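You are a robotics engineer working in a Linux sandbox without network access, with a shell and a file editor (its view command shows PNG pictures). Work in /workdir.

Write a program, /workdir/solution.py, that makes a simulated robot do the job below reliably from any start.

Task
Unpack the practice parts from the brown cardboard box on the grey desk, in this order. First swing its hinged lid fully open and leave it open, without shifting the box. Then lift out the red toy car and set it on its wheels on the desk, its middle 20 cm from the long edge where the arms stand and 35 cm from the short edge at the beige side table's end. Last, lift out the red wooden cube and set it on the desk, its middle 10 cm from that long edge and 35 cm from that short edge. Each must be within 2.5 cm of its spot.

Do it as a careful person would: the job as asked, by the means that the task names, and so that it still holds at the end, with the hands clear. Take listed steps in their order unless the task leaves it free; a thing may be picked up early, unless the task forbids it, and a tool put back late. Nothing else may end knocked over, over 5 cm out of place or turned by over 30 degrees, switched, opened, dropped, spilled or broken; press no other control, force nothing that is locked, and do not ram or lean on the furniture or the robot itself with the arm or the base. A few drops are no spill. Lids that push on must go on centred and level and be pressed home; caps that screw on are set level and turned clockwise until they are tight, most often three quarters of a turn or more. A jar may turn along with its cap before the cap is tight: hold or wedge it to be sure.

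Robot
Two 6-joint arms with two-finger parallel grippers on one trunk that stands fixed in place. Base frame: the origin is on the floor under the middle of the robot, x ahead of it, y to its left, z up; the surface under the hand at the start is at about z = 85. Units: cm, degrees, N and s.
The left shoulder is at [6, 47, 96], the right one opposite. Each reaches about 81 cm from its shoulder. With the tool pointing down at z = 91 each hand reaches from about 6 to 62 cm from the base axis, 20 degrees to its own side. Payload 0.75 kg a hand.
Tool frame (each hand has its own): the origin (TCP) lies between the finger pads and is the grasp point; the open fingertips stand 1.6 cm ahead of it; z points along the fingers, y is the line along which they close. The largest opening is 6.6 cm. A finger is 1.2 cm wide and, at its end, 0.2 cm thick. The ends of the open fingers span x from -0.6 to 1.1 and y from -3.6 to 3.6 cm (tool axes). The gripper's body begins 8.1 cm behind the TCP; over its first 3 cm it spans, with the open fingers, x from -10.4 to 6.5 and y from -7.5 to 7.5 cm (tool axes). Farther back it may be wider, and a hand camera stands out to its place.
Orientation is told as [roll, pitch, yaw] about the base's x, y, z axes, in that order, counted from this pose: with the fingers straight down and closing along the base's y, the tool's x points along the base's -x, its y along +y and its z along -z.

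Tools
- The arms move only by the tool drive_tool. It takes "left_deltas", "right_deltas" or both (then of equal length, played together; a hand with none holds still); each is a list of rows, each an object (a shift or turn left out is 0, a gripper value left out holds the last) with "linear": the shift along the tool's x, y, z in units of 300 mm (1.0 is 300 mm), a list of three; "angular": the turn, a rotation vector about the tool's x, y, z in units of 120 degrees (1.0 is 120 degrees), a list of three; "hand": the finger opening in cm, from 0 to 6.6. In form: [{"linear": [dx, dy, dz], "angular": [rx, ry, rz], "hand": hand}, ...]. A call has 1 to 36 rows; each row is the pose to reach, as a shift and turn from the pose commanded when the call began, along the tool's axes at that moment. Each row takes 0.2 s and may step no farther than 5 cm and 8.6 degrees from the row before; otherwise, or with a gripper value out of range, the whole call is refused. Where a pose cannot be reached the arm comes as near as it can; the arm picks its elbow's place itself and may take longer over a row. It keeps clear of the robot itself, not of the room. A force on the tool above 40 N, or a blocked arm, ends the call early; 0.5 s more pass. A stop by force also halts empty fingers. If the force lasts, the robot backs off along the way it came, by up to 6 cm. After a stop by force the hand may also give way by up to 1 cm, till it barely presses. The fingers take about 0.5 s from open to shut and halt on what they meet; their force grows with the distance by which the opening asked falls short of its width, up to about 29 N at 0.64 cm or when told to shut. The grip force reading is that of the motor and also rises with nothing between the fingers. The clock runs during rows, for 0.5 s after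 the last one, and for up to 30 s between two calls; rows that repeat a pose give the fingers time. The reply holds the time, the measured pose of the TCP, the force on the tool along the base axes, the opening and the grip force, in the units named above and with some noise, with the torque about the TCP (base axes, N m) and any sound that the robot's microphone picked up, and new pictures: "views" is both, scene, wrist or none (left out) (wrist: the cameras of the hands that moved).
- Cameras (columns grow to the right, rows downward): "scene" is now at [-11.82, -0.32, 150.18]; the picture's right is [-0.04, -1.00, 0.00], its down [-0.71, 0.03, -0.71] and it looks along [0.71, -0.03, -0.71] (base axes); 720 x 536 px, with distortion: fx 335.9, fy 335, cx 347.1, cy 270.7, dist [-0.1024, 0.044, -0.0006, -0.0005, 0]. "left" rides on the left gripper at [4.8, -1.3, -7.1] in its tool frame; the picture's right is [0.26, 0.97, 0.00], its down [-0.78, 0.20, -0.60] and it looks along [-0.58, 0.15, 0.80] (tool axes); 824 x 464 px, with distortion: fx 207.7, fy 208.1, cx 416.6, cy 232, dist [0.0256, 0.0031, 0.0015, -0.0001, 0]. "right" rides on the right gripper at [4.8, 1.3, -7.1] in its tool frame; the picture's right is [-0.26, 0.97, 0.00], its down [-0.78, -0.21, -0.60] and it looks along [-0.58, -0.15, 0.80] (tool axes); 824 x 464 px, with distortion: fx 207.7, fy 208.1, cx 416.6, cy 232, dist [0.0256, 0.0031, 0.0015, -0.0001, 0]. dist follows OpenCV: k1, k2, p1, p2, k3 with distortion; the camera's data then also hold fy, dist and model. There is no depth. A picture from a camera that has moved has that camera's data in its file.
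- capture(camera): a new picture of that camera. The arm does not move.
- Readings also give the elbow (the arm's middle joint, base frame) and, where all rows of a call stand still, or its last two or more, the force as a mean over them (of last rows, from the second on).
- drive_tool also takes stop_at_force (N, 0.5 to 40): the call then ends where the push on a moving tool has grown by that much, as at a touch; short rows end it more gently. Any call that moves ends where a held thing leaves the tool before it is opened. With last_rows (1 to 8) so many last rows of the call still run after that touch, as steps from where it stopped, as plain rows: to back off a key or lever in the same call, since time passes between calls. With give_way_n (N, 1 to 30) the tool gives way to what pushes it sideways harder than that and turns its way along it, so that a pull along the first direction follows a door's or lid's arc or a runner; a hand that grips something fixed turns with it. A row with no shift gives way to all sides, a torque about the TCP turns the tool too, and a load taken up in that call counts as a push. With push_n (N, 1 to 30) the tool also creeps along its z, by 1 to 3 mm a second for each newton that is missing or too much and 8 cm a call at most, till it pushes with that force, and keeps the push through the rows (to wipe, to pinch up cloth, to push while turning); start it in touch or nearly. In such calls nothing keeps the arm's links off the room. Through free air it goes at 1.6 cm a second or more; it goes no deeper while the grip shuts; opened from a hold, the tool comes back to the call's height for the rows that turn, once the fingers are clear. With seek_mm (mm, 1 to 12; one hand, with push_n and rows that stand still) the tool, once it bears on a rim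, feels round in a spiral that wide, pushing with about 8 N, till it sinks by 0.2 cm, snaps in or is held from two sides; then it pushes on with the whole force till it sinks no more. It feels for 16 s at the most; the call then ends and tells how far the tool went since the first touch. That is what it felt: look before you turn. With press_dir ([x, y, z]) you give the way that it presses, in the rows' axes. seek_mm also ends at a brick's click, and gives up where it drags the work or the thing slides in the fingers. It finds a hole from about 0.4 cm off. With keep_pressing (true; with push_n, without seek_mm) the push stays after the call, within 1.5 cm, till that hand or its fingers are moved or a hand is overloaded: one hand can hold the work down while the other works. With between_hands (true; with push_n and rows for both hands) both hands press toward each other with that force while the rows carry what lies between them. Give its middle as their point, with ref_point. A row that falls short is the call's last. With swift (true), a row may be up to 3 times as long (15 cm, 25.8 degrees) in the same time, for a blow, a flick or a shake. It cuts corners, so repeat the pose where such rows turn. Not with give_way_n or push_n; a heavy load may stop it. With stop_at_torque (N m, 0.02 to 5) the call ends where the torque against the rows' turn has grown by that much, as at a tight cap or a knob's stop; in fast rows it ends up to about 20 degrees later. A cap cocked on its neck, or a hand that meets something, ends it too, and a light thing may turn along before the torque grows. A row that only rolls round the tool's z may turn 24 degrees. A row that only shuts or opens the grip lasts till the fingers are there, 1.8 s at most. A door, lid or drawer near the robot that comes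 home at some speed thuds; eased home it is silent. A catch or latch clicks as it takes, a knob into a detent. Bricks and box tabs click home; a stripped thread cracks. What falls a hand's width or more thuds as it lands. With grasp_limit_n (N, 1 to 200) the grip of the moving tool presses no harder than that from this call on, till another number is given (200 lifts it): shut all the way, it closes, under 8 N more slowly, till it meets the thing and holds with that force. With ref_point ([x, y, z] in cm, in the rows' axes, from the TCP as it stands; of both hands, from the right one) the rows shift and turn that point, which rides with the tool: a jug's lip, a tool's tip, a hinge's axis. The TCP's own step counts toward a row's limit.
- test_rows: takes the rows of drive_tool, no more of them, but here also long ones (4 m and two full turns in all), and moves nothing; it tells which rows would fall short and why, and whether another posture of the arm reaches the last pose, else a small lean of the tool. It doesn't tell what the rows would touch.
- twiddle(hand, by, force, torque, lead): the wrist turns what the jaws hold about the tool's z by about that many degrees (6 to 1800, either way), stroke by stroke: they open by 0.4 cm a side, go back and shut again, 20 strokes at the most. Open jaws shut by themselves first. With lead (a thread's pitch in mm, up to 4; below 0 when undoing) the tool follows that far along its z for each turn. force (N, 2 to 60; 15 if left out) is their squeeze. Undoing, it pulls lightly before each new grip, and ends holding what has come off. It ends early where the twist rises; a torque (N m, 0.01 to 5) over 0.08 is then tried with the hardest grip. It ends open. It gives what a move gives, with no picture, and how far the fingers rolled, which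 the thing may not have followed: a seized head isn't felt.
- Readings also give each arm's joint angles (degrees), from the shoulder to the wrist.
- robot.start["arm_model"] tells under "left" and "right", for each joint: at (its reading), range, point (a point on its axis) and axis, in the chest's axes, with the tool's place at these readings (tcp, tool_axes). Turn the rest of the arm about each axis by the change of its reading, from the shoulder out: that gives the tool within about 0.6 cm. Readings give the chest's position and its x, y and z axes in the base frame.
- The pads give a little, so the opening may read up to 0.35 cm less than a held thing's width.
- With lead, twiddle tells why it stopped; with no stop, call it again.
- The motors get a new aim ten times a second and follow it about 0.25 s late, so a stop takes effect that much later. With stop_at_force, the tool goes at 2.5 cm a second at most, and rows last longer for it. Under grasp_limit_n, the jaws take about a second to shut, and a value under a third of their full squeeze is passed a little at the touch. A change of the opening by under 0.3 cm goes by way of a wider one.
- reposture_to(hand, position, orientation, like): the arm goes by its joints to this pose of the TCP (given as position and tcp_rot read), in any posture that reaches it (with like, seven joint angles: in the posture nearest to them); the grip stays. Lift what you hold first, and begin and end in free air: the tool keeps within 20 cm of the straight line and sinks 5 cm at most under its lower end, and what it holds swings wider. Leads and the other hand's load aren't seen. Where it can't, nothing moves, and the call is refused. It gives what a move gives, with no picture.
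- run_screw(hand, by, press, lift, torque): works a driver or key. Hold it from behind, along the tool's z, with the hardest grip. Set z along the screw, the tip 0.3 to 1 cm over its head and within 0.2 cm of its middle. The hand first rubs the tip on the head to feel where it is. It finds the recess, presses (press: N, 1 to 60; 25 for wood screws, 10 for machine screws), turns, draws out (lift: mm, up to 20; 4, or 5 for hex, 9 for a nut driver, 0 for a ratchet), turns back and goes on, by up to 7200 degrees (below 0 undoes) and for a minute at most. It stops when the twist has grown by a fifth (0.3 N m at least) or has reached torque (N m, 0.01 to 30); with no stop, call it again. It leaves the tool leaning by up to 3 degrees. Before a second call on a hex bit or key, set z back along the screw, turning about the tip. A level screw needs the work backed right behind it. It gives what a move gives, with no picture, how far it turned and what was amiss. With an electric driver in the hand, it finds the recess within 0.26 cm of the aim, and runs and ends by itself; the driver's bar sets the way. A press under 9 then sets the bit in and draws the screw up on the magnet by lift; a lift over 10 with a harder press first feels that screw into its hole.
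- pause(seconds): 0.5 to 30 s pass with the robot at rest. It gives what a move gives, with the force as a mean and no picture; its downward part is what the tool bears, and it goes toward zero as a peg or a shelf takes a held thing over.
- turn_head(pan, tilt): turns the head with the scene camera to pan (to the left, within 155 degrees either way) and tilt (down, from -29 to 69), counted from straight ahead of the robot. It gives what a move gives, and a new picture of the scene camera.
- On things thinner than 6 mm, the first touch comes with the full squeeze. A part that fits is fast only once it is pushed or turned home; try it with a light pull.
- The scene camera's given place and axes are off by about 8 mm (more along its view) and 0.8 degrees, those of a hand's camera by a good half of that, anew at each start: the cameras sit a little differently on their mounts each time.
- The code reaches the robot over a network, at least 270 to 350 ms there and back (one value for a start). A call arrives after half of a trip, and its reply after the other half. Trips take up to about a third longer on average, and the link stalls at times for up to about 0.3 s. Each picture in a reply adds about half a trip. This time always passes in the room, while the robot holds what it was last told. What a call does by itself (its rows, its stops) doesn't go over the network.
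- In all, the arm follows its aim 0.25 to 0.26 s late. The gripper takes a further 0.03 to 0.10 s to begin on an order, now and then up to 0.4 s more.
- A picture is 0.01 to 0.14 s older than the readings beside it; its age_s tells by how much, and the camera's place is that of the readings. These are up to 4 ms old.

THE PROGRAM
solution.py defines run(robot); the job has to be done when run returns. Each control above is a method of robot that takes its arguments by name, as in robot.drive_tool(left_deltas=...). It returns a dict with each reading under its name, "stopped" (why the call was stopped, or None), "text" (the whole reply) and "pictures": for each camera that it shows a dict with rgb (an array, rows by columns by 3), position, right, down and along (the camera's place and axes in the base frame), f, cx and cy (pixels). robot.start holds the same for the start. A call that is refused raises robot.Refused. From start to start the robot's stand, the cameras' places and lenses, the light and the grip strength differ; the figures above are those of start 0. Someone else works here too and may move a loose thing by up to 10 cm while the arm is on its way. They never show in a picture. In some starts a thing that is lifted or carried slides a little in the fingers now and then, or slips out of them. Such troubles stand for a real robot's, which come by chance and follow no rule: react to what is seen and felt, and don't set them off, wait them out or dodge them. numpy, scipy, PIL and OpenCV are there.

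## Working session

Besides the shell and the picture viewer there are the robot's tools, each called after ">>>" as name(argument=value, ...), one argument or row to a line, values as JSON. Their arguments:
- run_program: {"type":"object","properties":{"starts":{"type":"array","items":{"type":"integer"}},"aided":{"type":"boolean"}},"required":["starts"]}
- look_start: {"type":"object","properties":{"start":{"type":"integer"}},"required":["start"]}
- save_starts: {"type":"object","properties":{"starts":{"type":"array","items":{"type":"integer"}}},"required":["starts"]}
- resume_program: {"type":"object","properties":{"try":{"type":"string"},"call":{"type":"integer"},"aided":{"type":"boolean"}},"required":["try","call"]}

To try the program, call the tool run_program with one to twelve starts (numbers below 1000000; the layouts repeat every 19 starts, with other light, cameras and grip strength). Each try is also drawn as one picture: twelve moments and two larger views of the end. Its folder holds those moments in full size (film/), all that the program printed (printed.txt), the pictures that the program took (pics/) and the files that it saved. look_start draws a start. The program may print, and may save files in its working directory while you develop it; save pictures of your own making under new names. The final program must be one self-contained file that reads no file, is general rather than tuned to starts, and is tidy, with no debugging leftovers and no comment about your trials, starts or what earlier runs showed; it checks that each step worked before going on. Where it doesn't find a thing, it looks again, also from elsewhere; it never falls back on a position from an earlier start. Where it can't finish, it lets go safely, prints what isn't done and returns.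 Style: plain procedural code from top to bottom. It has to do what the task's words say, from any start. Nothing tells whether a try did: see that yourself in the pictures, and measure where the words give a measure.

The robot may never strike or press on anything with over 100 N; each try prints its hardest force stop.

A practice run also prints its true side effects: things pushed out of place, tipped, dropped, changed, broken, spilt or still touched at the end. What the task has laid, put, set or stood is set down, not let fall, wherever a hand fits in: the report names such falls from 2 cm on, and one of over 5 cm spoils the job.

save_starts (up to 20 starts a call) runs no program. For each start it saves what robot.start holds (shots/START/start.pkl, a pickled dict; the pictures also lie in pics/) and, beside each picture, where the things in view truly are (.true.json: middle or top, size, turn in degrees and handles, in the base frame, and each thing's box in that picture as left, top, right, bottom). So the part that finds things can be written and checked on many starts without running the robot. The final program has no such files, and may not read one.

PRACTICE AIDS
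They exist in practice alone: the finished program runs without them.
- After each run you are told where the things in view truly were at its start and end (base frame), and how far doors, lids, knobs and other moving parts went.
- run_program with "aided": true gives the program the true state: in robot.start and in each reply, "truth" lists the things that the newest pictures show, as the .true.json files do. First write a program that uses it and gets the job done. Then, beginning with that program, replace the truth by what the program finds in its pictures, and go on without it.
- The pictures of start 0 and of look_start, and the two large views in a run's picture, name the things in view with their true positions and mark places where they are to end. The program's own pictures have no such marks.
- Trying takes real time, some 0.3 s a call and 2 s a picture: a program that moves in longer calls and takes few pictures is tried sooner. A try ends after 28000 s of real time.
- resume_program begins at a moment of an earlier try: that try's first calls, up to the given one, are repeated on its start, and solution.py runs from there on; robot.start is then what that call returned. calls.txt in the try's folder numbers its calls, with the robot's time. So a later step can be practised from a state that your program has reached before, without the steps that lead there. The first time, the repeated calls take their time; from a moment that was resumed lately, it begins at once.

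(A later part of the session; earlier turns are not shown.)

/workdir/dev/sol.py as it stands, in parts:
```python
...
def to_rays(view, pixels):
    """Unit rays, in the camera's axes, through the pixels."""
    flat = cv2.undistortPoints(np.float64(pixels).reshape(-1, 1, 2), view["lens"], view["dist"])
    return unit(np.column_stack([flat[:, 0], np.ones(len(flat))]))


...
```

>>> run_program(
  starts=[30,31,32,33,34,35,36,37,38,39,40,41],
)

```text
start 30: the program ran to its end; ended at 177 s after 69 calls; force stops 0; side effects: none; picture: runs/018_start30/film.png
truly, at the start (base frame, cm): mailer box lid middle [34.4, 15.0, 89.3], turned to -0.0 degrees (shut 0.0, open 150.0); grey desk front strip top [33.5, 25.0, 85.0], turned -90.0 degrees; cardboard mailer box middle [35.5, 15.0, 87.2], turned -90.0 degrees; pendant reset key middle [60.2, 6.6, 89.7], slid to -0.0 (shut 0.0, open 0.2); teach pendant middle [64.9, 8.7, 88.1], turned -89.0 degrees
truly, at the end (base frame, cm): mailer box lid middle [46.5, 14.9, 93.1], turned to 150.0 degrees (shut 0.0, open 150.0); toy car middle [41.2, -9.8, 86.6], turned -89.0 degrees; grey desk front strip top [33.5, 25.0, 85.0], turned -90.0 degrees; wooden cube middle [31.3, -9.8, 87.0], turned -148.0 degrees; cardboard mailer box middle [36.0, 14.8, 87.2], turned -90.0 degrees; toy car wheel middle [41.3, -12.5, 85.7], turned to 13.0 degrees (shut 0.0, open 360.0); board eraser middle [56.0, 66.5, 86.5], turned -6.0 degrees
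truly, parts that move: mailer box lid turns from 0 (shut) to 150 (open) degrees: -0 at the start, -0 to 150 on the way, 150 at the end; pendant reset key slides from 0 (shut) to 2 (open) mm: -0 at the start, -0 to -0 on the way, -0 at the end; toy car wheel turns from 0 (shut) to 360 (open) degrees: -0.2 at the start, -0.2 to -0.2 on the way, -0.2 at the end; toy car wheel turns from 0 (shut) to 360 (open) degrees: -0 at the start, -0 to -0 on the way, -0 at the end; toy car wheel turns from 0 (shut) to 360 (open) degrees: -4 at the start, -4 to 13 on the way, 13 at the end; pendant teach switch turns from 0 (shut) to 70 (open) degrees: 0 at the start, 0 to 0 on the way, 0 at the end; toy car wheel turns from 0 (shut) to 360 (open) degrees: -4 at the start, -4 to -3.7 on the way, -3.7 at the end; toy car wheel turns from 0 (shut) to 360 (open) degrees: -3.7 at the start, -3.7 to -3.7 on the way, -3.7 at the end
Done: the lid is open, and the car and the cube are on their spots.

start 31: the program ran to its end; ended at 300 s after 98 calls; force stops 0; side effects: mailer was pushed out of place; picture: runs/018_start31/film.png
truly, at the start (base frame, cm): mailer box lid middle [34.4, 10.0, 89.3], turned to -0.0 degrees (shut 0.0, open 150.0); grey desk front strip top [33.5, 20.0, 85.0], turned -90.0 degrees; cardboard mailer box middle [35.5, 10.0, 87.2], turned -90.0 degrees; pendant reset key middle [60.2, 1.6, 89.7], slid to -0.0 (shut 0.0, open 0.2)
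truly, at the end (base frame, cm): mailer box lid middle [43.8, -13.3, 97.1], turned to 150.0 degrees (shut 0.0, open 150.0); grey desk front strip top [33.5, 20.0, 85.0], turned -90.0 degrees; wooden cube middle [30.5, -15.2, 87.9], turned -49.0 degrees; cardboard mailer box middle [37.5, -18.9, 88.6], turned -49.0 degrees; board eraser middle [56.0, 61.5, 86.5], turned -6.0 degrees
truly, parts that move: mailer box lid turns from 0 (shut) to 150 (open) degrees: -0 at the start, -0 to 150 on the way, 150 at the end; pendant reset key slides from 0 (shut) to 2 (open) mm: -0 at the start, -0 to -0 on the way, -0 at the end; toy car wheel turns from 0 (shut) to 360 (open) degrees: 2.3 at the start, 0.3 to 2.3 on the way, 0.4 at the end; pendant teach switch turns from 0 (shut) to 70 (open) degrees: 0 at the start, 0 to 0 on the way, 0 at the end; emergency stop button slides from 0 (shut) to 4 (open) mm: 0 at the start, 0 to 0 on the way, 0 at the end; laptop space bar slides from 0 (shut) to 2 (open) mm: -0 at the start, -0 to -0 on the way, -0 at the end; toy car wheel turns from 0 (shut) to 360 (open) degrees: 0.5 at the start, 0.5 to 1.2 on the way, 1.2 at the end; toy car wheel turns from 0 (shut) to 360 (open) degrees: 0.4 at the start, 0.4 to 0.4 on the way, 0.4 at the end
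Once more: the cube slipped out of the fingers
Backing off: the left arm was stopped: stopped in row 1 (left hand): the held thing left the tool; the commanded pose is now the measured one
Once more: the box is not to be made out
Once more: the box is not to be made out
Once more: the box is not to be made out
Once more: the box is not to be made out
Once more: the box is not to be made out
Once more: the box is not to be made out
Once more: the box is not to be made out
Once more: the box is not to be made out
Once more: the box is not to be made out
Once more: the box is not to be made out
Once more: the box is not to be made out
Once more: the box is not to be made out
Once more: the box is not to be made out
Once more: the box is not to be made out
Once more: the box is not to be made out
Once more: the box is not to be made out
Once more: the box is not to be made out
Once more: the box is not to be made out
Once more: the box is not to be made out
Once more: the box is not to be made out
Once more: the box is not to be made out
Not done: cube (too many attempts failed).

start 32: the program ran to its end; ended at 205 s after 78 calls; force stops 0; side effects: none; picture: runs/018_start32/film.png
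truly, at the start (base frame, cm): mailer box lid middle [34.4, 15.0, 89.3], turned to -0.0 degrees (shut 0.0, open 150.0); grey desk front strip top [33.5, 25.0, 85.0], turned -90.0 degrees; cardboard mailer box middle [35.5, 15.0, 87.2], turned -90.0 degrees; pendant reset key middle [60.2, 6.6, 89.7], slid to -0.0 (shut 0.0, open 0.2); teach pendant middle [64.9, 8.7, 88.1], turned -89.0 degrees
truly, at the end (base frame, cm): mailer box lid middle [46.4, 14.9, 93.1], turned to 150.0 degrees (shut 0.0, open 150.0); toy car middle [41.5, -9.3, 86.6], turned -91.0 degrees; grey desk front strip top [33.5, 25.0, 85.0], turned -90.0 degrees; wooden cube middle [31.2, -9.9, 87.0], turned -151.0 degrees; cardboard mailer box middle [35.9, 14.9, 87.2], turned -90.0 degrees; toy car wheel middle [41.4, -11.9, 85.7], turned to -19.9 degrees (shut 0.0, open 360.0); toy car wheel middle [41.6, -6.6, 85.7], turned to 40.7 degrees (shut 0.0, open 360.0); board eraser middle [56.0, 66.5, 86.5], turned -6.0 degrees
truly, parts that move: mailer box lid turns from 0 (shut) to 150 (open) degrees: -0 at the start, -0 to 150 on the way, 150 at the end; pendant reset key slides from 0 (shut) to 2 (open) mm: -0 at the start, -0 to -0 on the way, -0 at the end; toy car wheel turns from 0 (shut) to 360 (open) degrees: 2 at the start, 0.1 to 2 on the way, 0.1 at the end; toy car wheel turns from 0 (shut) to 360 (open) degrees: 2 at the start, 0 to 2 on the way, 0 at the end; toy car wheel turns from 0 (shut) to 360 (open) degrees: 0.1 at the start, 0.1 to 0.1 on the way, 0.1 at the end; pendant teach switch turns from 0 (shut) to 70 (open) degrees: 0 at the start, 0 to 0 on the way, 0 at the end; emergency stop button slides from 0 (shut) to 4 (open) mm: 0 at the start, 0 to 0 on the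 way, 0 at the end; toy car wheel turns from 0 (shut) to 360 (open) degrees: -0.8 at the start, -0.8 to -0.8 on the way, -0.8 at the end
Once more: the left arm was stopped: stopped in row 7 (left hand): the held thing left the tool; the commanded pose is now the measured one
Done: the lid is open, and the car and the cube are on their spots.

start 33: the program ran to its end; ended at 174 s after 70 calls; force stops 0; side effects: none; picture: runs/018_start33/film.png
truly, at the start (base frame, cm): mailer box lid middle [34.4, 15.0, 89.3], turned to -0.0 degrees (shut 0.0, open 150.0); grey desk front strip top [33.5, 25.0, 85.0], turned -90.0 degrees; cardboard mailer box middle [35.5, 15.0, 87.2], turned -90.0 degrees; pendant reset key middle [60.2, 6.6, 89.7], slid to -0.0 (shut 0.0, open 0.2)
truly, at the end (base frame, cm): mailer box lid middle [46.6, 14.8, 93.1], turned to 150.0 degrees (shut 0.0, open 150.0); toy car middle [40.8, -9.1, 86.6], turned -90.0 degrees; grey desk front strip top [33.5, 25.0, 85.0], turned -90.0 degrees; wooden cube middle [31.2, -10.5, 87.0], turned -147.0 degrees; cardboard mailer box middle [36.2, 14.8, 87.2], turned -90.0 degrees; toy car wheel middle [40.8, -11.8, 85.7], turned to 2.5 degrees (shut 0.0, open 360.0); board eraser middle [56.0, 66.5, 86.5], turned -6.0 degrees
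truly, parts that move: mailer box lid turns from 0 (shut) to 150 (open) degrees: -0 at the start, -0 to 150 on the way, 150 at the end; pendant reset key slides from 0 (shut) to 2 (open) mm: -0 at the start, -0 to -0 on the way, -0 at the end; toy car wheel turns from 0 (shut) to 360 (open) degrees: 2.1 at the start, 0.2 to 2.5 on the way, 2.5 at the end; pendant teach switch turns from 0 (shut) to 70 (open) degrees: 0 at the start, 0 to 0 on the way, 0 at the end; emergency stop button slides from 0 (shut) to 4 (open) mm: 0 at the start, 0 to 0 on the way, 0 at the end; laptop space bar slides from 0 (shut) to 2 (open) mm: -0 at the start, -0 to -0 on the way, -0 at the end; toy car wheel turns from 0 (shut) to 360 (open) degrees: 0.2 at the start, 0.2 to 0.2 on the way, 0.2 at the end; toy car wheel turns from 0 (shut) to 360 (open) degrees: 0.5 at the start, 0.5 to 0.5 on the way, 0.5 at the end
Done: the lid is open, and the car and the cube are on their spots.

start 34: the program ran to its end; ended at 174 s after 70 calls; force stops 0; side effects: none; picture: runs/018_start34/film.png
truly, at the start (base frame, cm): mailer box lid middle [34.4, 15.0, 89.3], turned to -0.0 degrees (shut 0.0, open 150.0); grey desk front strip top [33.5, 25.0, 85.0], turned -90.0 degrees; cardboard mailer box middle [35.5, 15.0, 87.2], turned -90.0 degrees; pendant reset key middle [60.2, 6.6, 89.7], slid to -0.0 (shut 0.0, open 0.2); teach pendant middle [64.9, 8.7, 88.1], turned -89.0 degrees
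truly, at the end (base frame, cm): mailer box lid middle [46.5, 14.9, 93.1], turned to 150.0 degrees (shut 0.0, open 150.0); toy car middle [41.2, -10.1, 86.6], turned -89.0 degrees; grey desk front strip top [33.5, 25.0, 85.0], turned -90.0 degrees; wooden cube middle [31.8, -11.0, 87.0], turned -151.0 degrees; cardboard mailer box middle [36.1, 14.8, 87.2], turned -89.0 degrees; toy car wheel middle [41.3, -12.8, 85.7], turned to -1.8 degrees (shut 0.0, open 360.0); toy car wheel middle [41.2, -7.5, 85.7], turned to 44.1 degrees (shut 0.0, open 360.0); board eraser middle [56.0, 66.5, 86.5], turned -6.0 degrees
truly, parts that move: mailer box lid turns from 0 (shut) to 150 (open) degrees: -0 at the start, -0 to 150 on the way, 150 at the end; pendant reset key slides from 0 (shut) to 2 (open) mm: -0 at the start, -0 to -0 on the way, -0 at the end; toy car wheel turns from 0 (shut) to 360 (open) degrees: 2.3 at the start, 0.7 to 2.3 on the way, 0.9 at the end; toy car wheel turns from 0 (shut) to 360 (open) degrees: 0.7 at the start, 0.7 to 0.9 on the way, 0.9 at the end; toy car wheel turns from 0 (shut) to 360 (open) degrees: 0.9 at the start, 0.9 to 1 on the way, 1 at the end; pendant teach switch turns from 0 (shut) to 70 (open) degrees: 0 at the start, 0 to 0 on the way, 0 at the end; emergency stop button slides from 0 (shut) to 4 (open) mm: 0 at the start, 0 to 0 on the way, 0 at the end; laptop space bar slides from 0 (shut) to 2 (open) mm: -0 at the start, -0 to -0 on the way, -0 at the end
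Done: the lid is open, and the car and the cube are on their spots.

start 35: the program ran to its end; ended at 173 s after 70 calls; force stops 0; side effects: none; picture: runs/018_start35/film.png
truly, at the start (base frame, cm): mailer box lid middle [34.4, 15.0, 89.3], turned to -0.0 degrees (shut 0.0, open 150.0); grey desk front strip top [33.5, 25.0, 85.0], turned -90.0 degrees; cardboard mailer box middle [35.5, 15.0, 87.2], turned -90.0 degrees; pendant reset key middle [60.2, 6.6, 89.7], slid to -0.0 (shut 0.0, open 0.2); teach pendant middle [64.9, 8.7, 88.1], turned -89.0 degrees
truly, at the end (base frame, cm): mailer box lid middle [46.7, 14.8, 93.1], turned to 150.0 degrees (shut 0.0, open 150.0); toy car middle [41.0, -10.4, 86.6], turned -91.0 degrees; grey desk front strip top [33.5, 25.0, 85.0], turned -90.0 degrees; wooden cube middle [30.6, -10.6, 87.0], turned -134.0 degrees; cardboard mailer box middle [36.2, 14.8, 87.2], turned -90.0 degrees; toy car wheel middle [41.0, -13.1, 85.7], turned to 18.9 degrees (shut 0.0, open 360.0); toy car wheel middle [41.1, -7.8, 85.7], turned to 31.7 degrees (shut 0.0, open 360.0); board eraser middle [56.0, 66.5, 86.5], turned -6.0 degrees
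truly, parts that move: mailer box lid turns from 0 (shut) to 150 (open) degrees: -0 at the start, -0 to 150 on the way, 150 at the end; pendant reset key slides from 0 (shut) to 2 (open) mm: -0 at the start, -0 to -0 on the way, -0 at the end; toy car wheel turns from 0 (shut) to 360 (open) degrees: 1.5 at the start, -2.2 to 1.5 on the way, -2.2 at the end; pendant teach switch turns from 0 (shut) to 70 (open) degrees: 0 at the start, 0 to 0 on the way, 0 at the end; emergency stop button slides from 0 (shut) to 4 (open) mm: 0 at the start, 0 to 0 on the way, 0 at the end; laptop space bar slides from 0 (shut) to 2 (open) mm: -0 at the start, -0 to -0 on the way, -0 at the end; toy car wheel turns from 0 (shut) to 360 (open) degrees: -2.2 at the start, -4.2 to -2.2 on the way, -4.2 at the end; toy car wheel turns from 0 (shut) to 360 (open) degrees: -1.8 at the start, -1.8 to -1.8 on the way, -1.8 at the end
Done: the lid is open, and the car and the cube are on their spots.

start 36: the program ran to its end; ended at 179 s after 69 calls; force stops 0; side effects: none; picture: runs/018_start36/film.png
truly, at the start (base frame, cm): mailer box lid middle [34.4, 15.0, 89.3], turned to -0.0 degrees (shut 0.0, open 150.0); grey desk front strip top [33.5, 25.0, 85.0], turned -90.0 degrees; cardboard mailer box middle [35.5, 15.0, 87.2], turned -90.0 degrees; pendant reset key middle [60.2, 6.6, 89.7], slid to -0.0 (shut 0.0, open 0.2); teach pendant middle [64.9, 8.7, 88.1], turned -89.0 degrees
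truly, at the end (base frame, cm): mailer box lid middle [46.5, 14.9, 93.1], turned to 150.0 degrees (shut 0.0, open 150.0); toy car middle [40.3, -9.5, 86.6], turned -89.0 degrees; grey desk front strip top [33.5, 25.0, 85.0], turned -90.0 degrees; wooden cube middle [30.2, -10.3, 87.0], turned -149.0 degrees; cardboard mailer box middle [36.1, 14.9, 87.2], turned -90.0 degrees; toy car wheel middle [40.4, -12.2, 85.7], turned to -23.7 degrees (shut 0.0, open 360.0); toy car wheel middle [40.3, -6.9, 85.7], turned to 10.7 degrees (shut 0.0, open 360.0); board eraser middle [56.0, 66.5, 86.5], turned -6.0 degrees
truly, parts that move: mailer box lid turns from 0 (shut) to 150 (open) degrees: -0 at the start, -0 to 150 on the way, 150 at the end; pendant reset key slides from 0 (shut) to 2 (open) mm: -0 at the start, -0 to -0 on the way, -0 at the end; toy car wheel turns from 0 (shut) to 360 (open) degrees: 1.9 at the start, -2 to 1.9 on the way, -2 at the end; pendant teach switch turns from 0 (shut) to 70 (open) degrees: 0 at the start, 0 to 0 on the way, 0 at the end; emergency stop button slides from 0 (shut) to 4 (open) mm: 0 at the start, 0 to 0 on the way, 0 at the end; laptop space bar slides from 0 (shut) to 2 (open) mm: -0 at the start, -0 to -0 on the way, -0 at the end; toy car wheel turns from 0 (shut) to 360 (open) degrees: -2 at the start, -2 to -2 on the way, -2 at the end; toy car wheel turns from 0 (shut) to 360 (open) degrees: -1.5 at the start, -1.5 to -1.5 on the way, -1.5 at the end
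Done: the lid is open, and the car and the cube are on their spots.

start 37: the program ran to its end; ended at 173 s after 65 calls; force stops 0; side effects: none; picture: runs/018_start37/film.png
truly, at the start (base frame, cm): mailer box lid middle [34.4, 15.0, 89.3], turned to -0.0 degrees (shut 0.0, open 150.0); grey desk front strip top [33.5, 25.0, 85.0], turned -90.0 degrees; cardboard mailer box middle [35.5, 15.0, 87.2], turned -90.0 degrees; pendant reset key middle [60.2, 6.6, 89.7], slid to -0.0 (shut 0.0, open 0.2)
truly, at the end (base frame, cm): mailer box lid middle [46.7, 14.8, 93.1], turned to 150.0 degrees (shut 0.0, open 150.0); toy car middle [41.0, -9.4, 86.6], turned -90.0 degrees; grey desk front strip top [33.5, 25.0, 85.0], turned -90.0 degrees; wooden cube middle [30.4, -9.6, 87.0], turned -132.0 degrees; cardboard mailer box middle [36.2, 14.9, 87.2], turned -90.0 degrees; toy car wheel middle [41.0, -12.0, 85.7], turned to 4.0 degrees (shut 0.0, open 360.0); toy car wheel middle [41.0, -6.7, 85.7], turned to 20.6 degrees (shut 0.0, open 360.0); board eraser middle [56.0, 66.5, 86.5], turned -6.0 degrees
truly, parts that move: mailer box lid turns from 0 (shut) to 150 (open) degrees: -0 at the start, -0 to 150 on the way, 150 at the end; pendant reset key slides from 0 (shut) to 2 (open) mm: -0 at the start, -0 to -0 on the way, -0 at the end; toy car wheel turns from 0 (shut) to 360 (open) degrees: 1.6 at the start, -2 to 1.6 on the way, -2 at the end; pendant teach switch turns from 0 (shut) to 70 (open) degrees: 0 at the start, 0 to 0 on the way, 0 at the end; emergency stop button slides from 0 (shut) to 4 (open) mm: 0 at the start, 0 to 0 on the way, 0 at the end; laptop space bar slides from 0 (shut) to 2 (open) mm: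 -0 at the start, -0 to -0 on the way, -0 at the end; toy car wheel turns from 0 (shut) to 360 (open) degrees: -2 at the start, -2 to -2 on the way, -2 at the end; toy car wheel turns from 0 (shut) to 360 (open) degrees: -1.5 at the start, -1.5 to -1.5 on the way, -1.5 at the end
Done: the lid is open, and the car and the cube are on their spots.

start 38: the program ran to its end; ended at 168 s after 65 calls; force stops 0; side effects: none; picture: runs/018_start38/film.png
truly, at the start (base frame, cm): mailer box lid middle [39.4, 15.0, 89.3], turned to -0.0 degrees (shut 0.0, open 150.0); grey desk front strip top [38.5, 25.0, 85.0], turned -90.0 degrees; cardboard mailer box middle [40.5, 15.0, 87.2], turned -90.0 degrees; pendant reset key middle [65.2, 6.6, 89.7], slid to -0.0 (shut 0.0, open 0.2)
truly, at the end (base frame, cm): mailer box lid middle [51.6, 14.8, 93.1], turned to 150.0 degrees (shut 0.0, open 150.0); toy car middle [46.4, -9.9, 86.6], turned -91.0 degrees; grey desk front strip top [38.5, 25.0, 85.0], turned -90.0 degrees; wooden cube middle [35.6, -10.2, 87.0], turned -149.0 degrees; cardboard mailer box middle [41.1, 14.8, 87.2], turned -90.0 degrees; toy car wheel middle [46.4, -12.5, 85.7], turned to 12.9 degrees (shut 0.0, open 360.0); toy car wheel middle [46.5, -7.2, 85.7], turned to 36.7 degrees (shut 0.0, open 360.0)
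truly, parts that move: mailer box lid turns from 0 (shut) to 150 (open) degrees: -0 at the start, -0 to 150 on the way, 150 at the end; pendant reset key slides from 0 (shut) to 2 (open) mm: -0 at the start, -0 to -0 on the way, -0 at the end; toy car wheel turns from 0 (shut) to 360 (open) degrees: 2.1 at the start, -2.9 to 2.1 on the way, -2.9 at the end; pendant teach switch turns from 0 (shut) to 70 (open) degrees: 0 at the start, 0 to 0 on the way, 0 at the end; emergency stop button slides from 0 (shut) to 4 (open) mm: 0 at the start, 0 to 0 on the way, 0 at the end; laptop space bar slides from 0 (shut) to 2 (open) mm: -0 at the start, -0 to -0 on the way, -0 at the end; toy car wheel turns from 0 (shut) to 360 (open) degrees: -2.9 at the start, -6 to -2.9 on the way, -6 at the end; toy car wheel turns from 0 (shut) to 360 (open) degrees: -2.4 at the start, -4.7 to -2.4 on the way, -4.7 at the end
Done: the lid is open, and the car and the cube are on their spots.

start 39: the program ran to its end; ended at 172 s after 67 calls; force stops 0; side effects: none; picture: runs/018_start39/film.png
truly, at the start (base frame, cm): mailer box lid middle [34.4, 10.0, 89.3], turned to -0.0 degrees (shut 0.0, open 150.0); grey desk front strip top [33.5, 20.0, 85.0], turned -90.0 degrees; cardboard mailer box middle [35.5, 10.0, 87.2], turned -90.0 degrees; pendant reset key middle [60.2, 1.6, 89.7], slid to -0.0 (shut 0.0, open 0.2); teach pendant middle [64.9, 3.7, 88.1], turned -89.0 degrees
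truly, at the end (base frame, cm): mailer box lid middle [46.4, 9.7, 93.1], turned to 150.0 degrees (shut 0.0, open 150.0); toy car middle [41.6, -14.5, 86.6], turned -91.0 degrees; grey desk front strip top [33.5, 20.0, 85.0], turned -90.0 degrees; wooden cube middle [31.2, -15.5, 87.0], turned -149.0 degrees; toy car wheel middle [41.5, -17.2, 85.7], turned to -12.4 degrees (shut 0.0, open 360.0); toy car wheel middle [41.6, -11.9, 85.7], turned to 70.3 degrees (shut 0.0, open 360.0); cardboard mailer box middle [35.9, 9.9, 87.2], turned -91.0 degrees; board eraser middle [56.0, 61.5, 86.5], turned -6.0 degrees
truly, parts that move: mailer box lid turns from 0 (shut) to 150 (open) degrees: -0 at the start, -0 to 150 on the way, 150 at the end; pendant reset key slides from 0 (shut) to 2 (open) mm: -0 at the start, -0 to -0 on the way, -0 at the end; toy car wheel turns from 0 (shut) to 360 (open) degrees: 1.4 at the start, -1.1 to 1.4 on the way, -1.1 at the end; pendant teach switch turns from 0 (shut) to 70 (open) degrees: 0 at the start, 0 to 0 on the way, 0 at the end; emergency stop button slides from 0 (shut) to 4 (open) mm: 0 at the start, 0 to 0 on the way, 0 at the end; laptop space bar slides from 0 (shut) to 2 (open) mm: -0 at the start, -0 to -0 on the way, -0 at the end; toy car wheel turns from 0 (shut) to 360 (open) degrees: -0.9 at the start, -3.8 to -0.9 on the way, -3.8 at the end; toy car wheel turns from 0 (shut) to 360 (open) degrees: -1.1 at the start, -3.9 to -1.1 on the way, -3.9 at the end
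Done: the lid is open, and the car and the cube are on their spots.

start 40: the program ran to its end; ended at 170 s after 68 calls; force stops 0; side effects: none; picture: runs/018_start40/film.png
truly, at the start (base frame, cm): mailer box lid middle [34.4, 15.0, 89.3], turned to -0.0 degrees (shut 0.0, open 150.0); grey desk front strip top [33.5, 25.0, 85.0], turned -90.0 degrees; cardboard mailer box middle [35.5, 15.0, 87.2], turned -90.0 degrees; pendant reset key middle [60.2, 6.6, 89.7], slid to -0.0 (shut 0.0, open 0.2); teach pendant middle [64.9, 8.7, 88.1], turned -89.0 degrees
truly, at the end (base frame, cm): mailer box lid middle [46.4, 14.9, 93.1], turned to 150.0 degrees (shut 0.0, open 150.0); toy car middle [41.3, -9.4, 86.6], turned -92.0 degrees; grey desk front strip top [33.5, 25.0, 85.0], turned -90.0 degrees; wooden cube middle [30.8, -10.6, 87.0], turned -150.0 degrees; cardboard mailer box middle [35.9, 14.9, 87.2], turned -90.0 degrees; toy car wheel middle [41.3, -12.0, 85.7], turned to 14.7 degrees (shut 0.0, open 360.0); toy car wheel middle [41.4, -6.7, 85.7], turned to 55.1 degrees (shut 0.0, open 360.0); board eraser middle [56.0, 66.5, 86.5], turned -6.0 degrees
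truly, parts that move: mailer box lid turns from 0 (shut) to 150 (open) degrees: -0 at the start, -0 to 150 on the way, 150 at the end; pendant reset key slides from 0 (shut) to 2 (open) mm: -0 at the start, -0 to -0 on the way, -0 at the end; toy car wheel turns from 0 (shut) to 360 (open) degrees: 1.3 at the start, -2.4 to 1.3 on the way, -2.4 at the end; pendant teach switch turns from 0 (shut) to 70 (open) degrees: 0 at the start, 0 to 0 on the way, 0 at the end; emergency stop button slides from 0 (shut) to 4 (open) mm: 0 at the start, 0 to 0 on the way, 0 at the end; laptop space bar slides from 0 (shut) to 2 (open) mm: -0 at the start, -0 to -0 on the way, -0 at the end; toy car wheel turns from 0 (shut) to 360 (open) degrees: -2.4 at the start, -2.4 to -2.4 on the way, -2.4 at the end; toy car wheel turns from 0 (shut) to 360 (open) degrees: -2.1 at the start, -2.1 to -2.1 on the way, -2.1 at the end
Done: the lid is open, and the car and the cube are on their spots.

start 41: the program ran to its end; ended at 176 s after 73 calls; force stops 0; side effects: none; picture: runs/018_start41/film.png
truly, at the start (base frame, cm): mailer box lid middle [39.4, 15.0, 89.3], turned to -0.0 degrees (shut 0.0, open 150.0); grey desk front strip top [38.5, 25.0, 85.0], turned -90.0 degrees; cardboard mailer box middle [40.5, 15.0, 87.2], turned -90.0 degrees; pendant reset key middle [65.2, 6.6, 89.7], slid to -0.0 (shut 0.0, open 0.2)
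truly, at the end (base frame, cm): mailer box lid middle [51.6, 14.9, 93.1], turned to 150.0 degrees (shut 0.0, open 150.0); toy car middle [46.3, -10.0, 86.6], turned -89.0 degrees; grey desk front strip top [38.5, 25.0, 85.0], turned -90.0 degrees; wooden cube middle [36.1, -11.4, 87.0], turned -150.0 degrees; cardboard mailer box middle [41.2, 14.8, 87.2], turned -89.0 degrees; toy car wheel middle [46.3, -12.6, 85.7], turned to -0.3 degrees (shut 0.0, open 360.0); toy car wheel middle [46.2, -7.3, 85.7], turned to 41.0 degrees (shut 0.0, open 360.0)
truly, parts that move: mailer box lid turns from 0 (shut) to 150 (open) degrees: -0 at the start, -0 to 150 on the way, 150 at the end; pendant reset key slides from 0 (shut) to 2 (open) mm: -0 at the start, -0 to -0 on the way, -0 at the end; toy car wheel turns from 0 (shut) to 360 (open) degrees: -0 at the start, -4.6 to -0 on the way, -4.4 at the end; pendant teach switch turns from 0 (shut) to 70 (open) degrees: 0 at the start, 0 to 0 on the way, 0 at the end; emergency stop button slides from 0 (shut) to 4 (open) mm: 0 at the start, 0 to 0 on the way, 0 at the end; laptop space bar slides from 0 (shut) to 2 (open) mm: -0 at the start, -0 to -0 on the way, -0 at the end; toy car wheel turns from 0 (shut) to 360 (open) degrees: -4.4 at the start, -4.4 to -4.4 on the way, -4.4 at the end; toy car wheel turns from 0 (shut) to 360 (open) degrees: -3.6 at the start, -3.6 to -3.6 on the way, -3.6 at the end
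Done: the lid is open, and the car and the cube are on their spots.
```

View /workdir/runs/018_start31/film.png

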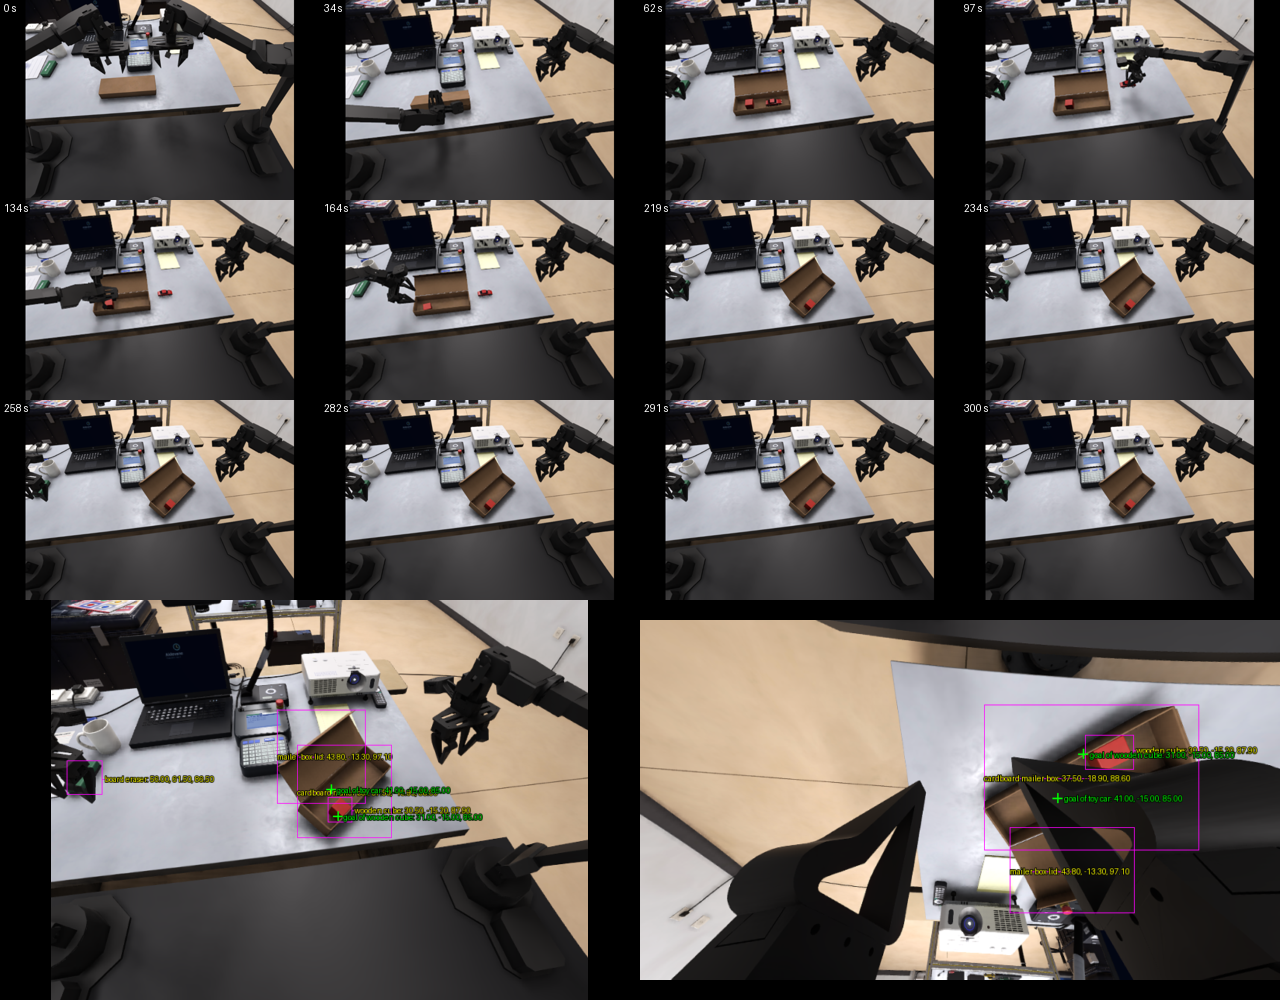

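```bash
cd /workdir && sed -E 's/array//g; s/np.float64//g; s/  */ /g' runs/018_start31/out.txt | awk '/plan_move/{c++} c>=3' | head -60 | cut -c1-260; ls runs/018_start31/pics | head -80 | tr '\n' ' '
```

```text
plan_move {'cost': (0.66), 'hand': 'left', 'opening': (6.5), 'width': (4.0), 'grasp': (([36.2, 17.3, 88.1]), ([ 0.57, -0.02, -0.82]), ([0.03, 1. , 0. ])), 'place': (([ 31. , -14.8, 87.7]), ([ 0.27, -0.5 , -0.82]), ([0.88, 0.47, 0. ]))}
drive #43 t125.5 l n12 [33.01, 17.93, 98.26] [0.6, -35.0, -1.9] F[-4.9, 11.6, -1.0] w6.59 
hand_look box[ 36.82 10.08 85.28 1.38 150. ] tw[-0.42 -1.44 -1.47] sh0.84 tip[ 2.04 4.59 11.41]
find_things car[ 42.08 -12.26 86.66] inbox[ 4.71 -22.46 1.38] yaw88 up1.0 cube[36.62 17.18 87.68] inbox[-0.03 7.1 2.4 ] yaw91 up1.0
hand_look box[ 36.83 10.07 85.29 1.4 150. ] tw[-0.44 -1.48 -1.48] sh0.84 tip[ 2.04 4.6 11.4 ]
plan_move {'cost': (1.7), 'hand': 'left', 'opening': (6.5), 'width': (4.0), 'grasp': (([36.5, 17.2, 89. ]), ([ 0.57, 0.01, -0.82]), ([-0.02, 1. , 0. ])), 'place': (([ 31.3, -14.9, 88.6]), ([ 0.3 , -0.49, -0.82]), ([0.86, 0.52, 0. ]))}
drive #44 t134.2 l n3 [34.35, 16.9, 95.68] [0.8, -33.8, 1.6] F[-7.4, 9.4, 0.6] w6.59 
hand_look box[ 36.63 10.17 85.02 1.23 150. ] tw[-0.33 -0.43 -1.27] sh0.90 tip[3.69 3.48 9.06]
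drive #45 t137.2 l n4 [35.01, 16.77, 93.68] [-0.3, -34.5, 3.4] F[-2.3, -1.6, 7.5] w6.59 
hand_look box[ 36.61 10.15 85.01 1.3 150. ] tw[-0.24 -0.34 -1.34] sh0.89 tip[4.46 3.35 7.12]
drive #46 t140.5 l n5 [35.79, 17.15, 90.84] [-0.2, -34.8, 3.4] F[-0.8, -1.8, 6.5] w6.59 
hand_look box[ 36.65 10.16 85.01 1.44 150. ] tw[-0.31 -0.24 -1.49] sh0.85 tip[5.21 3.7 4.28]
drive #47 t143.1 l n3 [35.89, 17.19, 89.57] [0.7, -34.7, 3.1] F[0.3, -2.3, 7.1] w6.59 
drive #48 t144.4 l n2 [35.87, 17.03, 88.79] [0.4, -34.7, 2.5] F[-1.4, -1.3, 6.2] w6.59 
drive #49 t146.3 l n3 [35.91, 17.07, 88.67] [0.7, -34.6, 2.0] F[-0.3, -4.3, 6.5] w3.9 
drive #50 t148.6 l n7 [33.9, 17.35, 93.11] [2.7, -33.6, 1.2] F[2.5, -0.1, -9.7] w0.0 
drive #51 t153.3 l n13 [28.26, 39.95, 107.05] [-0.3, 0.9, -18.0] F[2.6, -0.6, -8.0] w0.0 
drive #52 t154.4 r n1 [27.99, -38.01, 107.62] [0.4, 0.9, 22.4] F[0.6, 0.6, 1.2] w5.93 
track_box [ 36.15 10.15 85.83 0.06 150. ]
find_things car[ 40.97 -14.63 87.21] inbox[ 4.79 -24.78 1.38] yaw-89 up1.0 cube[33.39 18.16 88.23] inbox[-2.75 8.02 2.4 ] yaw95 up1.0
plan_move {'cost': (0.65), 'hand': 'left', 'opening': (6.5), 'width': (4.0), 'grasp': (([33.4, 18.3, 88.1]), ([ 0.05, -0.57, -0.82]), ([ 1. , 0.08, -0. ])), 'place': (([ 31. , -14.8, 87.7]), ([ 0.33, -0.47, -0.82]), ([0.82, 0.57, 0. ]))}
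drive #53 t163.8 l n14 [33.27, 21.57, 99.29] [1.6, -35.2, -86.1] F[0.7, 1.6, 6.8] w6.59 
hand_look box[ 36.12 9.88 84.77 0.58 150. ] tw[-0.81 -2.58 -0.48] sh0.78 tip[-0.67 10.79 12.75]
find_things car[ 41.19 -14.81 86.14] inbox[ 4.82 -24.74 1.38] yaw-77 up1.0 cube[33.49 17.64 87.17] inbox[-2.56 7.78 2.4 ] yaw10 up1.0
hand_look box[ 36.13 9.88 84.77 0.58 150. ] tw[-0.82 -2.62 -0.48] sh0.78 tip[-0.67 10.8 12.74]
plan_move {'cost': (3.65), 'hand': 'left', 'opening': (6.5), 'width': (4.0), 'grasp': (([33.5, 17.8, 87.9]), ([ 0.11, -0.63, -0.77]), ([0.99, 0.17, 0. ])), 'place': (([ 31.1, -15.3, 87.5]), ([ 0.41, -0.49, -0.77]), ([0.77, 0.64, 0. ]))}
drive #54 t173.1 l n4 [33.12, 20.09, 94.44] [-2.8, -38.7, -78.2] F[0.9, 0.0, 6.3] w6.59 
hand_look box[ 35.98 9.88 85.06 0.5 150. ] tw[-1.18 -2.6 -0.33] sh0.74 tip[-0.69 8.9 7.86]
drive #55 t175.9 l n3 [33.07, 19.35, 92.57] [-3.1, -38.6, -78.2] F[-0.1, 2.1, 4.3] w6.59 
hand_look box[ 35.91 9.91 85.02 0.49 150. ] tw[-0.91 -2.16 -0.3 ] sh0.78 tip[-0.7 8.15 6.06]
drive #56 t179.1 l n5 [33.16, 18.36, 90.06] [-3.2, -38.3, -78.3] F[1.5, 2.0, 5.9] w6.59 
hand_look box[ 35.92 9.92 84.95 0.55 150. ] tw[-0.51 -2.57 -0.37] sh0.73 tip[-0.62 7.18 3.59]
drive #57 t181.8 l n3 [33.13, 17.84, 88.45] [-3.8, -37.9, -78.0] F[-7.5, 7.3, 4.0] w6.59 
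drive #58 t183.2 l n2 [33.45, 17.46, 87.93] [-2.9, -38.3, -78.7] F[-8.8, 8.0, 4.6] w6.59 
drive #59 t189.4 l n3 [33.58, 17.36, 87.98] [-2.6, -38.4, -79.1] F[-6.9, 2.5, 2.4] w4.21 
drive #60 t191.8 l n7 [33.06, 19.46, 92.68] [-4.7, -36.8, -77.5] F[2.4, -4.0, -11.3] w4.21 
drive #61 t193.2 l n2 [33.28, 19.58, 94.18] [-2.7, -38.5, -78.8] F[1.0, -3.2, -11.5] w4.21 
drive #62 t197.5 l n17 [30.08, -13.29, 95.06] [-1.6, -40.6, -49.4] F[-5.4, 22.5, -3.5] w4.21 
drive #63 t199.6 l n6 [30.89, -15.57, 90.69] [-3.1, -39.1, -47.9] F[-8.6, 23.8, -0.9] w4.21 
drive #64 t201.3 l n4 [30.9, -15.85, 90.41] [-3.3, -40.2, -48.5] F[-0.7, -5.8, 9.3] w4.21 
drive #65 t202.4 l n1 [30.95, -15.93, 90.29] [-3.2, -40.5, -48.7] F[-1.4, -4.4, 9.8] w4.21 
drive #66 t203.5 l n1 [30.93, -15.87, 89.93] [-3.0, -40.5, -49.1] F[-1.4, -4.5, 9.7] w4.21 
drive #67 t204.6 l n1 [30.95, -15.91, 89.69] [-2.9, -40.6, -49.2] F[-1.2, -3.7, 10.1] w4.21 
drive #68 t205.7 l n1 [30.96, -15.91, 89.37] [-2.8, -40.6, -49.4] F[-0.1, -5.0, 11.1] w4.25 
drive #69 t206.7 l n1 [30.93, -16.0, 89.32] [-3.0, -40.9, -49.2] F[-1.5, -3.6, 12.3] w4.25 
drive #70 t207.8 l n1 [30.93, -16.11, 89.25] [-3.0, -41.2, -49.3] F[-2.7, -1.8, 13.9] w4.25 
drive #71 t209.0 l n1 [30.91, -16.19, 89.21] [-3.2, -41.6, -49.2] F[-0.5, -3.1, 15.0] w4.25 
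drive #72 t210.1 l n1 [30.91, -16.08, 89.19] [-2.9, -41.1, -49.3] F[-7.0, 12.8, 6.7] w4.25 
drive #73 t211.7 l n3 [31.02, -15.89, 88.62] [-3.3, -40.5, -48.4] F[1.1, -7.0, 7.9] w6.55 
drive #74 t217.7 l n25 [28.18, 39.72, 107.5] [-0.1, 1.4, -17.0] F[12.1, -4.7, 4.8] w6.55 
drive #75 t218.8 r n1 [27.98, -38.03, 107.62] [0.5, 0.9, 22.3] F[-0.9, -0.1, -0.3] w5.93 
drive #76 t222.7 r n1 [27.97, -38.03, 107.62] [0.5, 0.9, 22.3] F[-0.8, -0.1, 0.2] w5.93 
drive #77 t226.7 r n1 [27.97, -38.03, 107.62] [0.5, 0.9, 22.3] F[0.3, 0.2, 0.0] w5.93 
drive #78 t230.8 r n1 [27.97, -38.03, 107.62] [0.5, 0.9, 22.3] F[-0.3, 0.4, -0.4] w5.93 
drive #79 t234.3 r n1 [27.97, -38.03, 107.62] [0.5, 0.9, 22.3] F[0.8, 0.3, -0.2] w5.93 
drive #80 t238.3 r n1 [27.97, -38.03, 107.62] [0.5, 0.9, 22.4] F[-0.2, 0.4, -0.4] w5.93 
drive #81 t242.3 r n1 [27.97, -38.03, 107.62] [0.5, 0.9, 22.4] F[0.4, 0.4, 0.2] w5.93 
drive #82 t246.4 r n1 [27.97, -38.03, 107.62] [0.5, 0.9, 22.4] F[0.0, 0.8, 0.2] w5.93 
drive #83 t250.3 r n1 [27.97, -38.03, 107.62] [0.5, 0.9, 22.4] F[0.3, 0.7, 0.5] w5.93 
drive #84 t253.9 r n1 [27.97, -38.03, 107.62] [0.5, 0.9, 22.4] F[-0.2, -0.1, 0.4] w5.93 
000_left.json 000_left.png 000_right.json 000_right.png 000_scene.json 000_scene.png 001_scene.json 001_scene.png 003_left.json 003_left.png 005_left.json 005_left.png 006_left.json 006_left.png 008_left.json 008_left.png 009_left.json 009_left.png 011_left.json 011_left.png 020_left.json 020_left.png 021_left.json 021_left.png 023_left.json 023_left.png 028_left.json 028_left.png 031_scene.json 031_scene.png 032_right.json 032_right.png 034_right.json 034_right.png 036_right.json 036_right.png 037_right.json 037_right.png 061_scene.json 061_scene.png 062_left.json 062_left.png 064_left.json 064_left.png 066_left.json 066_left.png 067_left.json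 067_left.png 076_scene.json 076_scene.png 077_left.json 077_left.png 079_left.json 079_left.png 081_left.json 081_left.png 082_left.json 082_left.png 105_scene.json 105_scene.png 106_scene.json 106_scene.png 107_scene.json 107_scene.png 108_scene.json 108_scene.png 109_scene.json 109_scene.png 110_scene.json 110_scene.png 111_scene.json 111_scene.png 112_scene.json 112_scene.png 113_scene.json 113_scene.png 114_scene.json 114_scene.png 115_scene.json 115_scene.png 
```

View /workdir/runs/018_start31/pics/082_left.png

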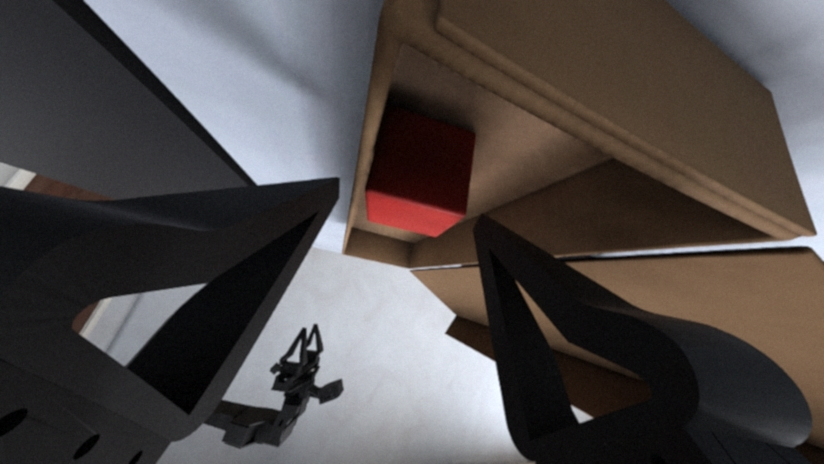

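```bash
cd /workdir && for r in runs/018_start*; do echo -n "$r: "; grep -E '^drive' $r/out.txt | grep -oE ' w[0-9.]+' | uniq | tr -d '\n' | sed -E 's/ w6\.[56][0-9]*//g'; echo; done; sed -E 's/array//g; s/np.float64//g; s/  */ /g' runs/018_start32/out.txt | awk '/plan_move/{c++} c>=3' | head -40 | grep -v hand_look | cut -c1-200
```

```text
runs/018_start30:  w4.1 w2.81 w5.9 w3.91 w3.89 w5.9
runs/018_start31:  w4.1 w2.81 w5.93 w3.9 w0.0 w5.93 w4.21 w4.25 w5.93
runs/018_start32:  w4.09 w2.81 w5.89 w3.92 w0.0 w5.89 w3.89 w5.89
runs/018_start33:  w4.1 w2.8 w5.89 w5.9 w3.9 w3.89 w5.9
runs/018_start34:  w4.09 w2.79 w5.89 w3.88 w5.89
runs/018_start35:  w4.11 w2.82 w5.91 w3.93 w3.9 w5.91
runs/018_start36:  w4.1 w2.8 w5.9 w3.88 w5.9
runs/018_start37:  w4.09 w2.81 w5.89 w3.89 w5.89
runs/018_start38:  w4.11 w2.79 w5.91 w3.87 w5.91
runs/018_start39:  w4.1 w2.8 w5.89 w3.91 w3.89 w5.89
runs/018_start40:  w4.09 w2.82 w2.79 w2.82 w2.79 w5.89 w3.88 w5.89
runs/018_start41:  w4.09 w2.82 w5.92 w3.92 w5.92
plan_move {'cost': (0.26), 'hand': 'left', 'opening': (6.5), 'width': (4.0), 'grasp': (([35.7, 22.5, 88.1]), ([ 0.42, 0.01, -0.91]), ([-0.02, 1. , 0. ])), 'place': (([30.9, -9.3, 87.7]), ([ 0.22, -0.3
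drive #44 t124.4 l n10 [33.35, 22.9, 98.29] [0.4, -24.8, 1.7] F[-7.5, 10.8, -1.6] w6.61 
find_things car[42.42 -5.86 86.08] inbox[ 5.93 -21.86 1.38] yaw85 up1.0 cube[36.35 22.84 87.11] inbox[0.08 6.89 2.4 ] yaw-1 up1.0
plan_move {'cost': (0.28), 'hand': 'left', 'opening': (6.5), 'width': (4.0), 'grasp': (([36.3, 22.8, 87.9]), ([ 0.42, -0. , -0.91]), ([0.01, 1. , 0. ])), 'place': (([31.5, -9. , 87.5]), ([ 0.3 , -0.3 
drive #45 t131.6 l n4 [35.12, 22.34, 94.76] [0.1, -23.4, -0.7] F[0.8, -1.9, 6.7] w6.61 
drive #46 t134.2 l n4 [35.3, 22.86, 92.46] [0.4, -22.3, -1.9] F[0.1, -1.6, 6.6] w6.61 
drive #47 t137.1 l n5 [35.77, 22.84, 89.93] [0.5, -22.2, -2.2] F[-0.3, -2.3, 7.5] w6.61 
drive #48 t139.8 l n3 [36.19, 22.87, 88.74] [0.7, -22.4, -1.8] F[0.9, -1.7, 7.1] w6.61 
drive #49 t141.2 l n2 [36.32, 22.9, 88.09] [0.8, -22.7, -1.9] F[1.4, -1.5, 6.7] w6.61 
drive #50 t142.9 l n3 [36.33, 22.98, 87.99] [0.8, -22.7, -1.7] F[-3.1, 2.5, 3.1] w3.92 
drive #51 t149.1 l n11 [28.35, 39.83, 107.84] [-0.2, 0.2, -17.7] F[9.5, -3.2, 2.6] w0.0 
drive #52 t150.3 r n1 [28.29, -37.95, 108.03] [-0.4, 1.4, 22.6] F[0.0, 1.3, 0.4] w5.89 
track_box [ 35.56 15.41 86.49 0.81 150. ]
find_things car[41.42 -8.77 87.87] inbox[ 5.52 -24.26 1.38] yaw-91 up1.0 cube[34.71 23.29 88.89] inbox[-0.74 7.89 2.4 ] yaw1 up1.0
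plan_move {'cost': (0.27), 'hand': 'left', 'opening': (6.5), 'width': (4.0), 'grasp': (([34.7, 23.3, 88.1]), ([ 0.42, 0.01, -0.91]), ([-0.01, 1. , 0. ])), 'place': (([30.9, -9.3, 87.7]), ([ 0.22, -0.3
drive #53 t156.5 l n9 [32.07, 23.49, 98.61] [-0.3, -25.6, 1.2] F[-2.9, 4.6, 4.1] w6.58 
find_things car[42.46 -6.51 86.16] inbox[ 5.91 -22.51 1.38] yaw80 up1.0 cube[35.41 23.63 87.18] inbox[-0.87 7.69 2.4 ] yaw-1 up1.0
plan_move {'cost': (0.75), 'hand': 'left', 'opening': (6.5), 'width': (4.0), 'grasp': (([35.4, 23.6, 88.6]), ([ 0.34, -0. , -0.94]), ([0.01, 1. , 0. ])), 'place': (([31.5, -9. , 88.2]), ([ 0.17, -0.3 
drive #54 t164.7 l n4 [34.22, 23.67, 94.81] [1.1, -17.2, -0.7] F[-9.5, 9.3, -0.8] w6.58 
drive #55 t167.1 l n3 [34.92, 23.15, 93.46] [0.1, -17.5, 0.4] F[1.0, -1.6, 6.9] w6.58 
drive #56 t169.9 l n5 [34.9, 23.44, 90.6] [0.1, -17.3, 0.7] F[0.2, -0.5, 6.9] w6.58 
drive #57 t172.4 l n3 [35.24, 23.5, 89.33] [0.9, -17.1, 0.8] F[-1.8, 0.2, 5.7] w6.58 
drive #58 t173.7 l n2 [35.52, 23.51, 88.63] [0.5, -17.4, 0.8] F[0.2, -1.1, 7.2] w6.58 
drive #59 t175.4 l n3 [35.63, 23.55, 88.6] [0.4, -17.6, 0.8] F[0.5, 0.1, 7.6] w3.89 
drive #60 t177.7 l n7 [34.47, 23.92, 93.15] [2.0, -16.0, 0.7] F[1.0, -0.4, -10.4] w3.89 
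drive #61 t179.0 l n2 [34.53, 23.44, 94.78] [0.6, -17.3, 0.6] F[2.0, -1.5, -9.8] w3.89 
drive #62 t183.1 l n16 [31.53, -8.0, 96.1] [2.0, -18.9, -60.7] F[-12.0, 25.7, -6.2] w3.89 
drive #63 t185.3 l n6 [31.48, -9.15, 91.21] [0.9, -17.0, -61.0] F[-11.0, 26.9, -3.2] w3.89 
drive #64 t186.8 l n3 [31.77, -9.34, 90.07] [0.7, -17.6, -60.7] F[2.0, -7.1, 4.8] w3.89 
drive #65 t187.9 l n1 [31.76, -9.33, 89.8] [0.6, -17.7, -60.7] F[2.4, -5.4, 5.3] w3.89 
```

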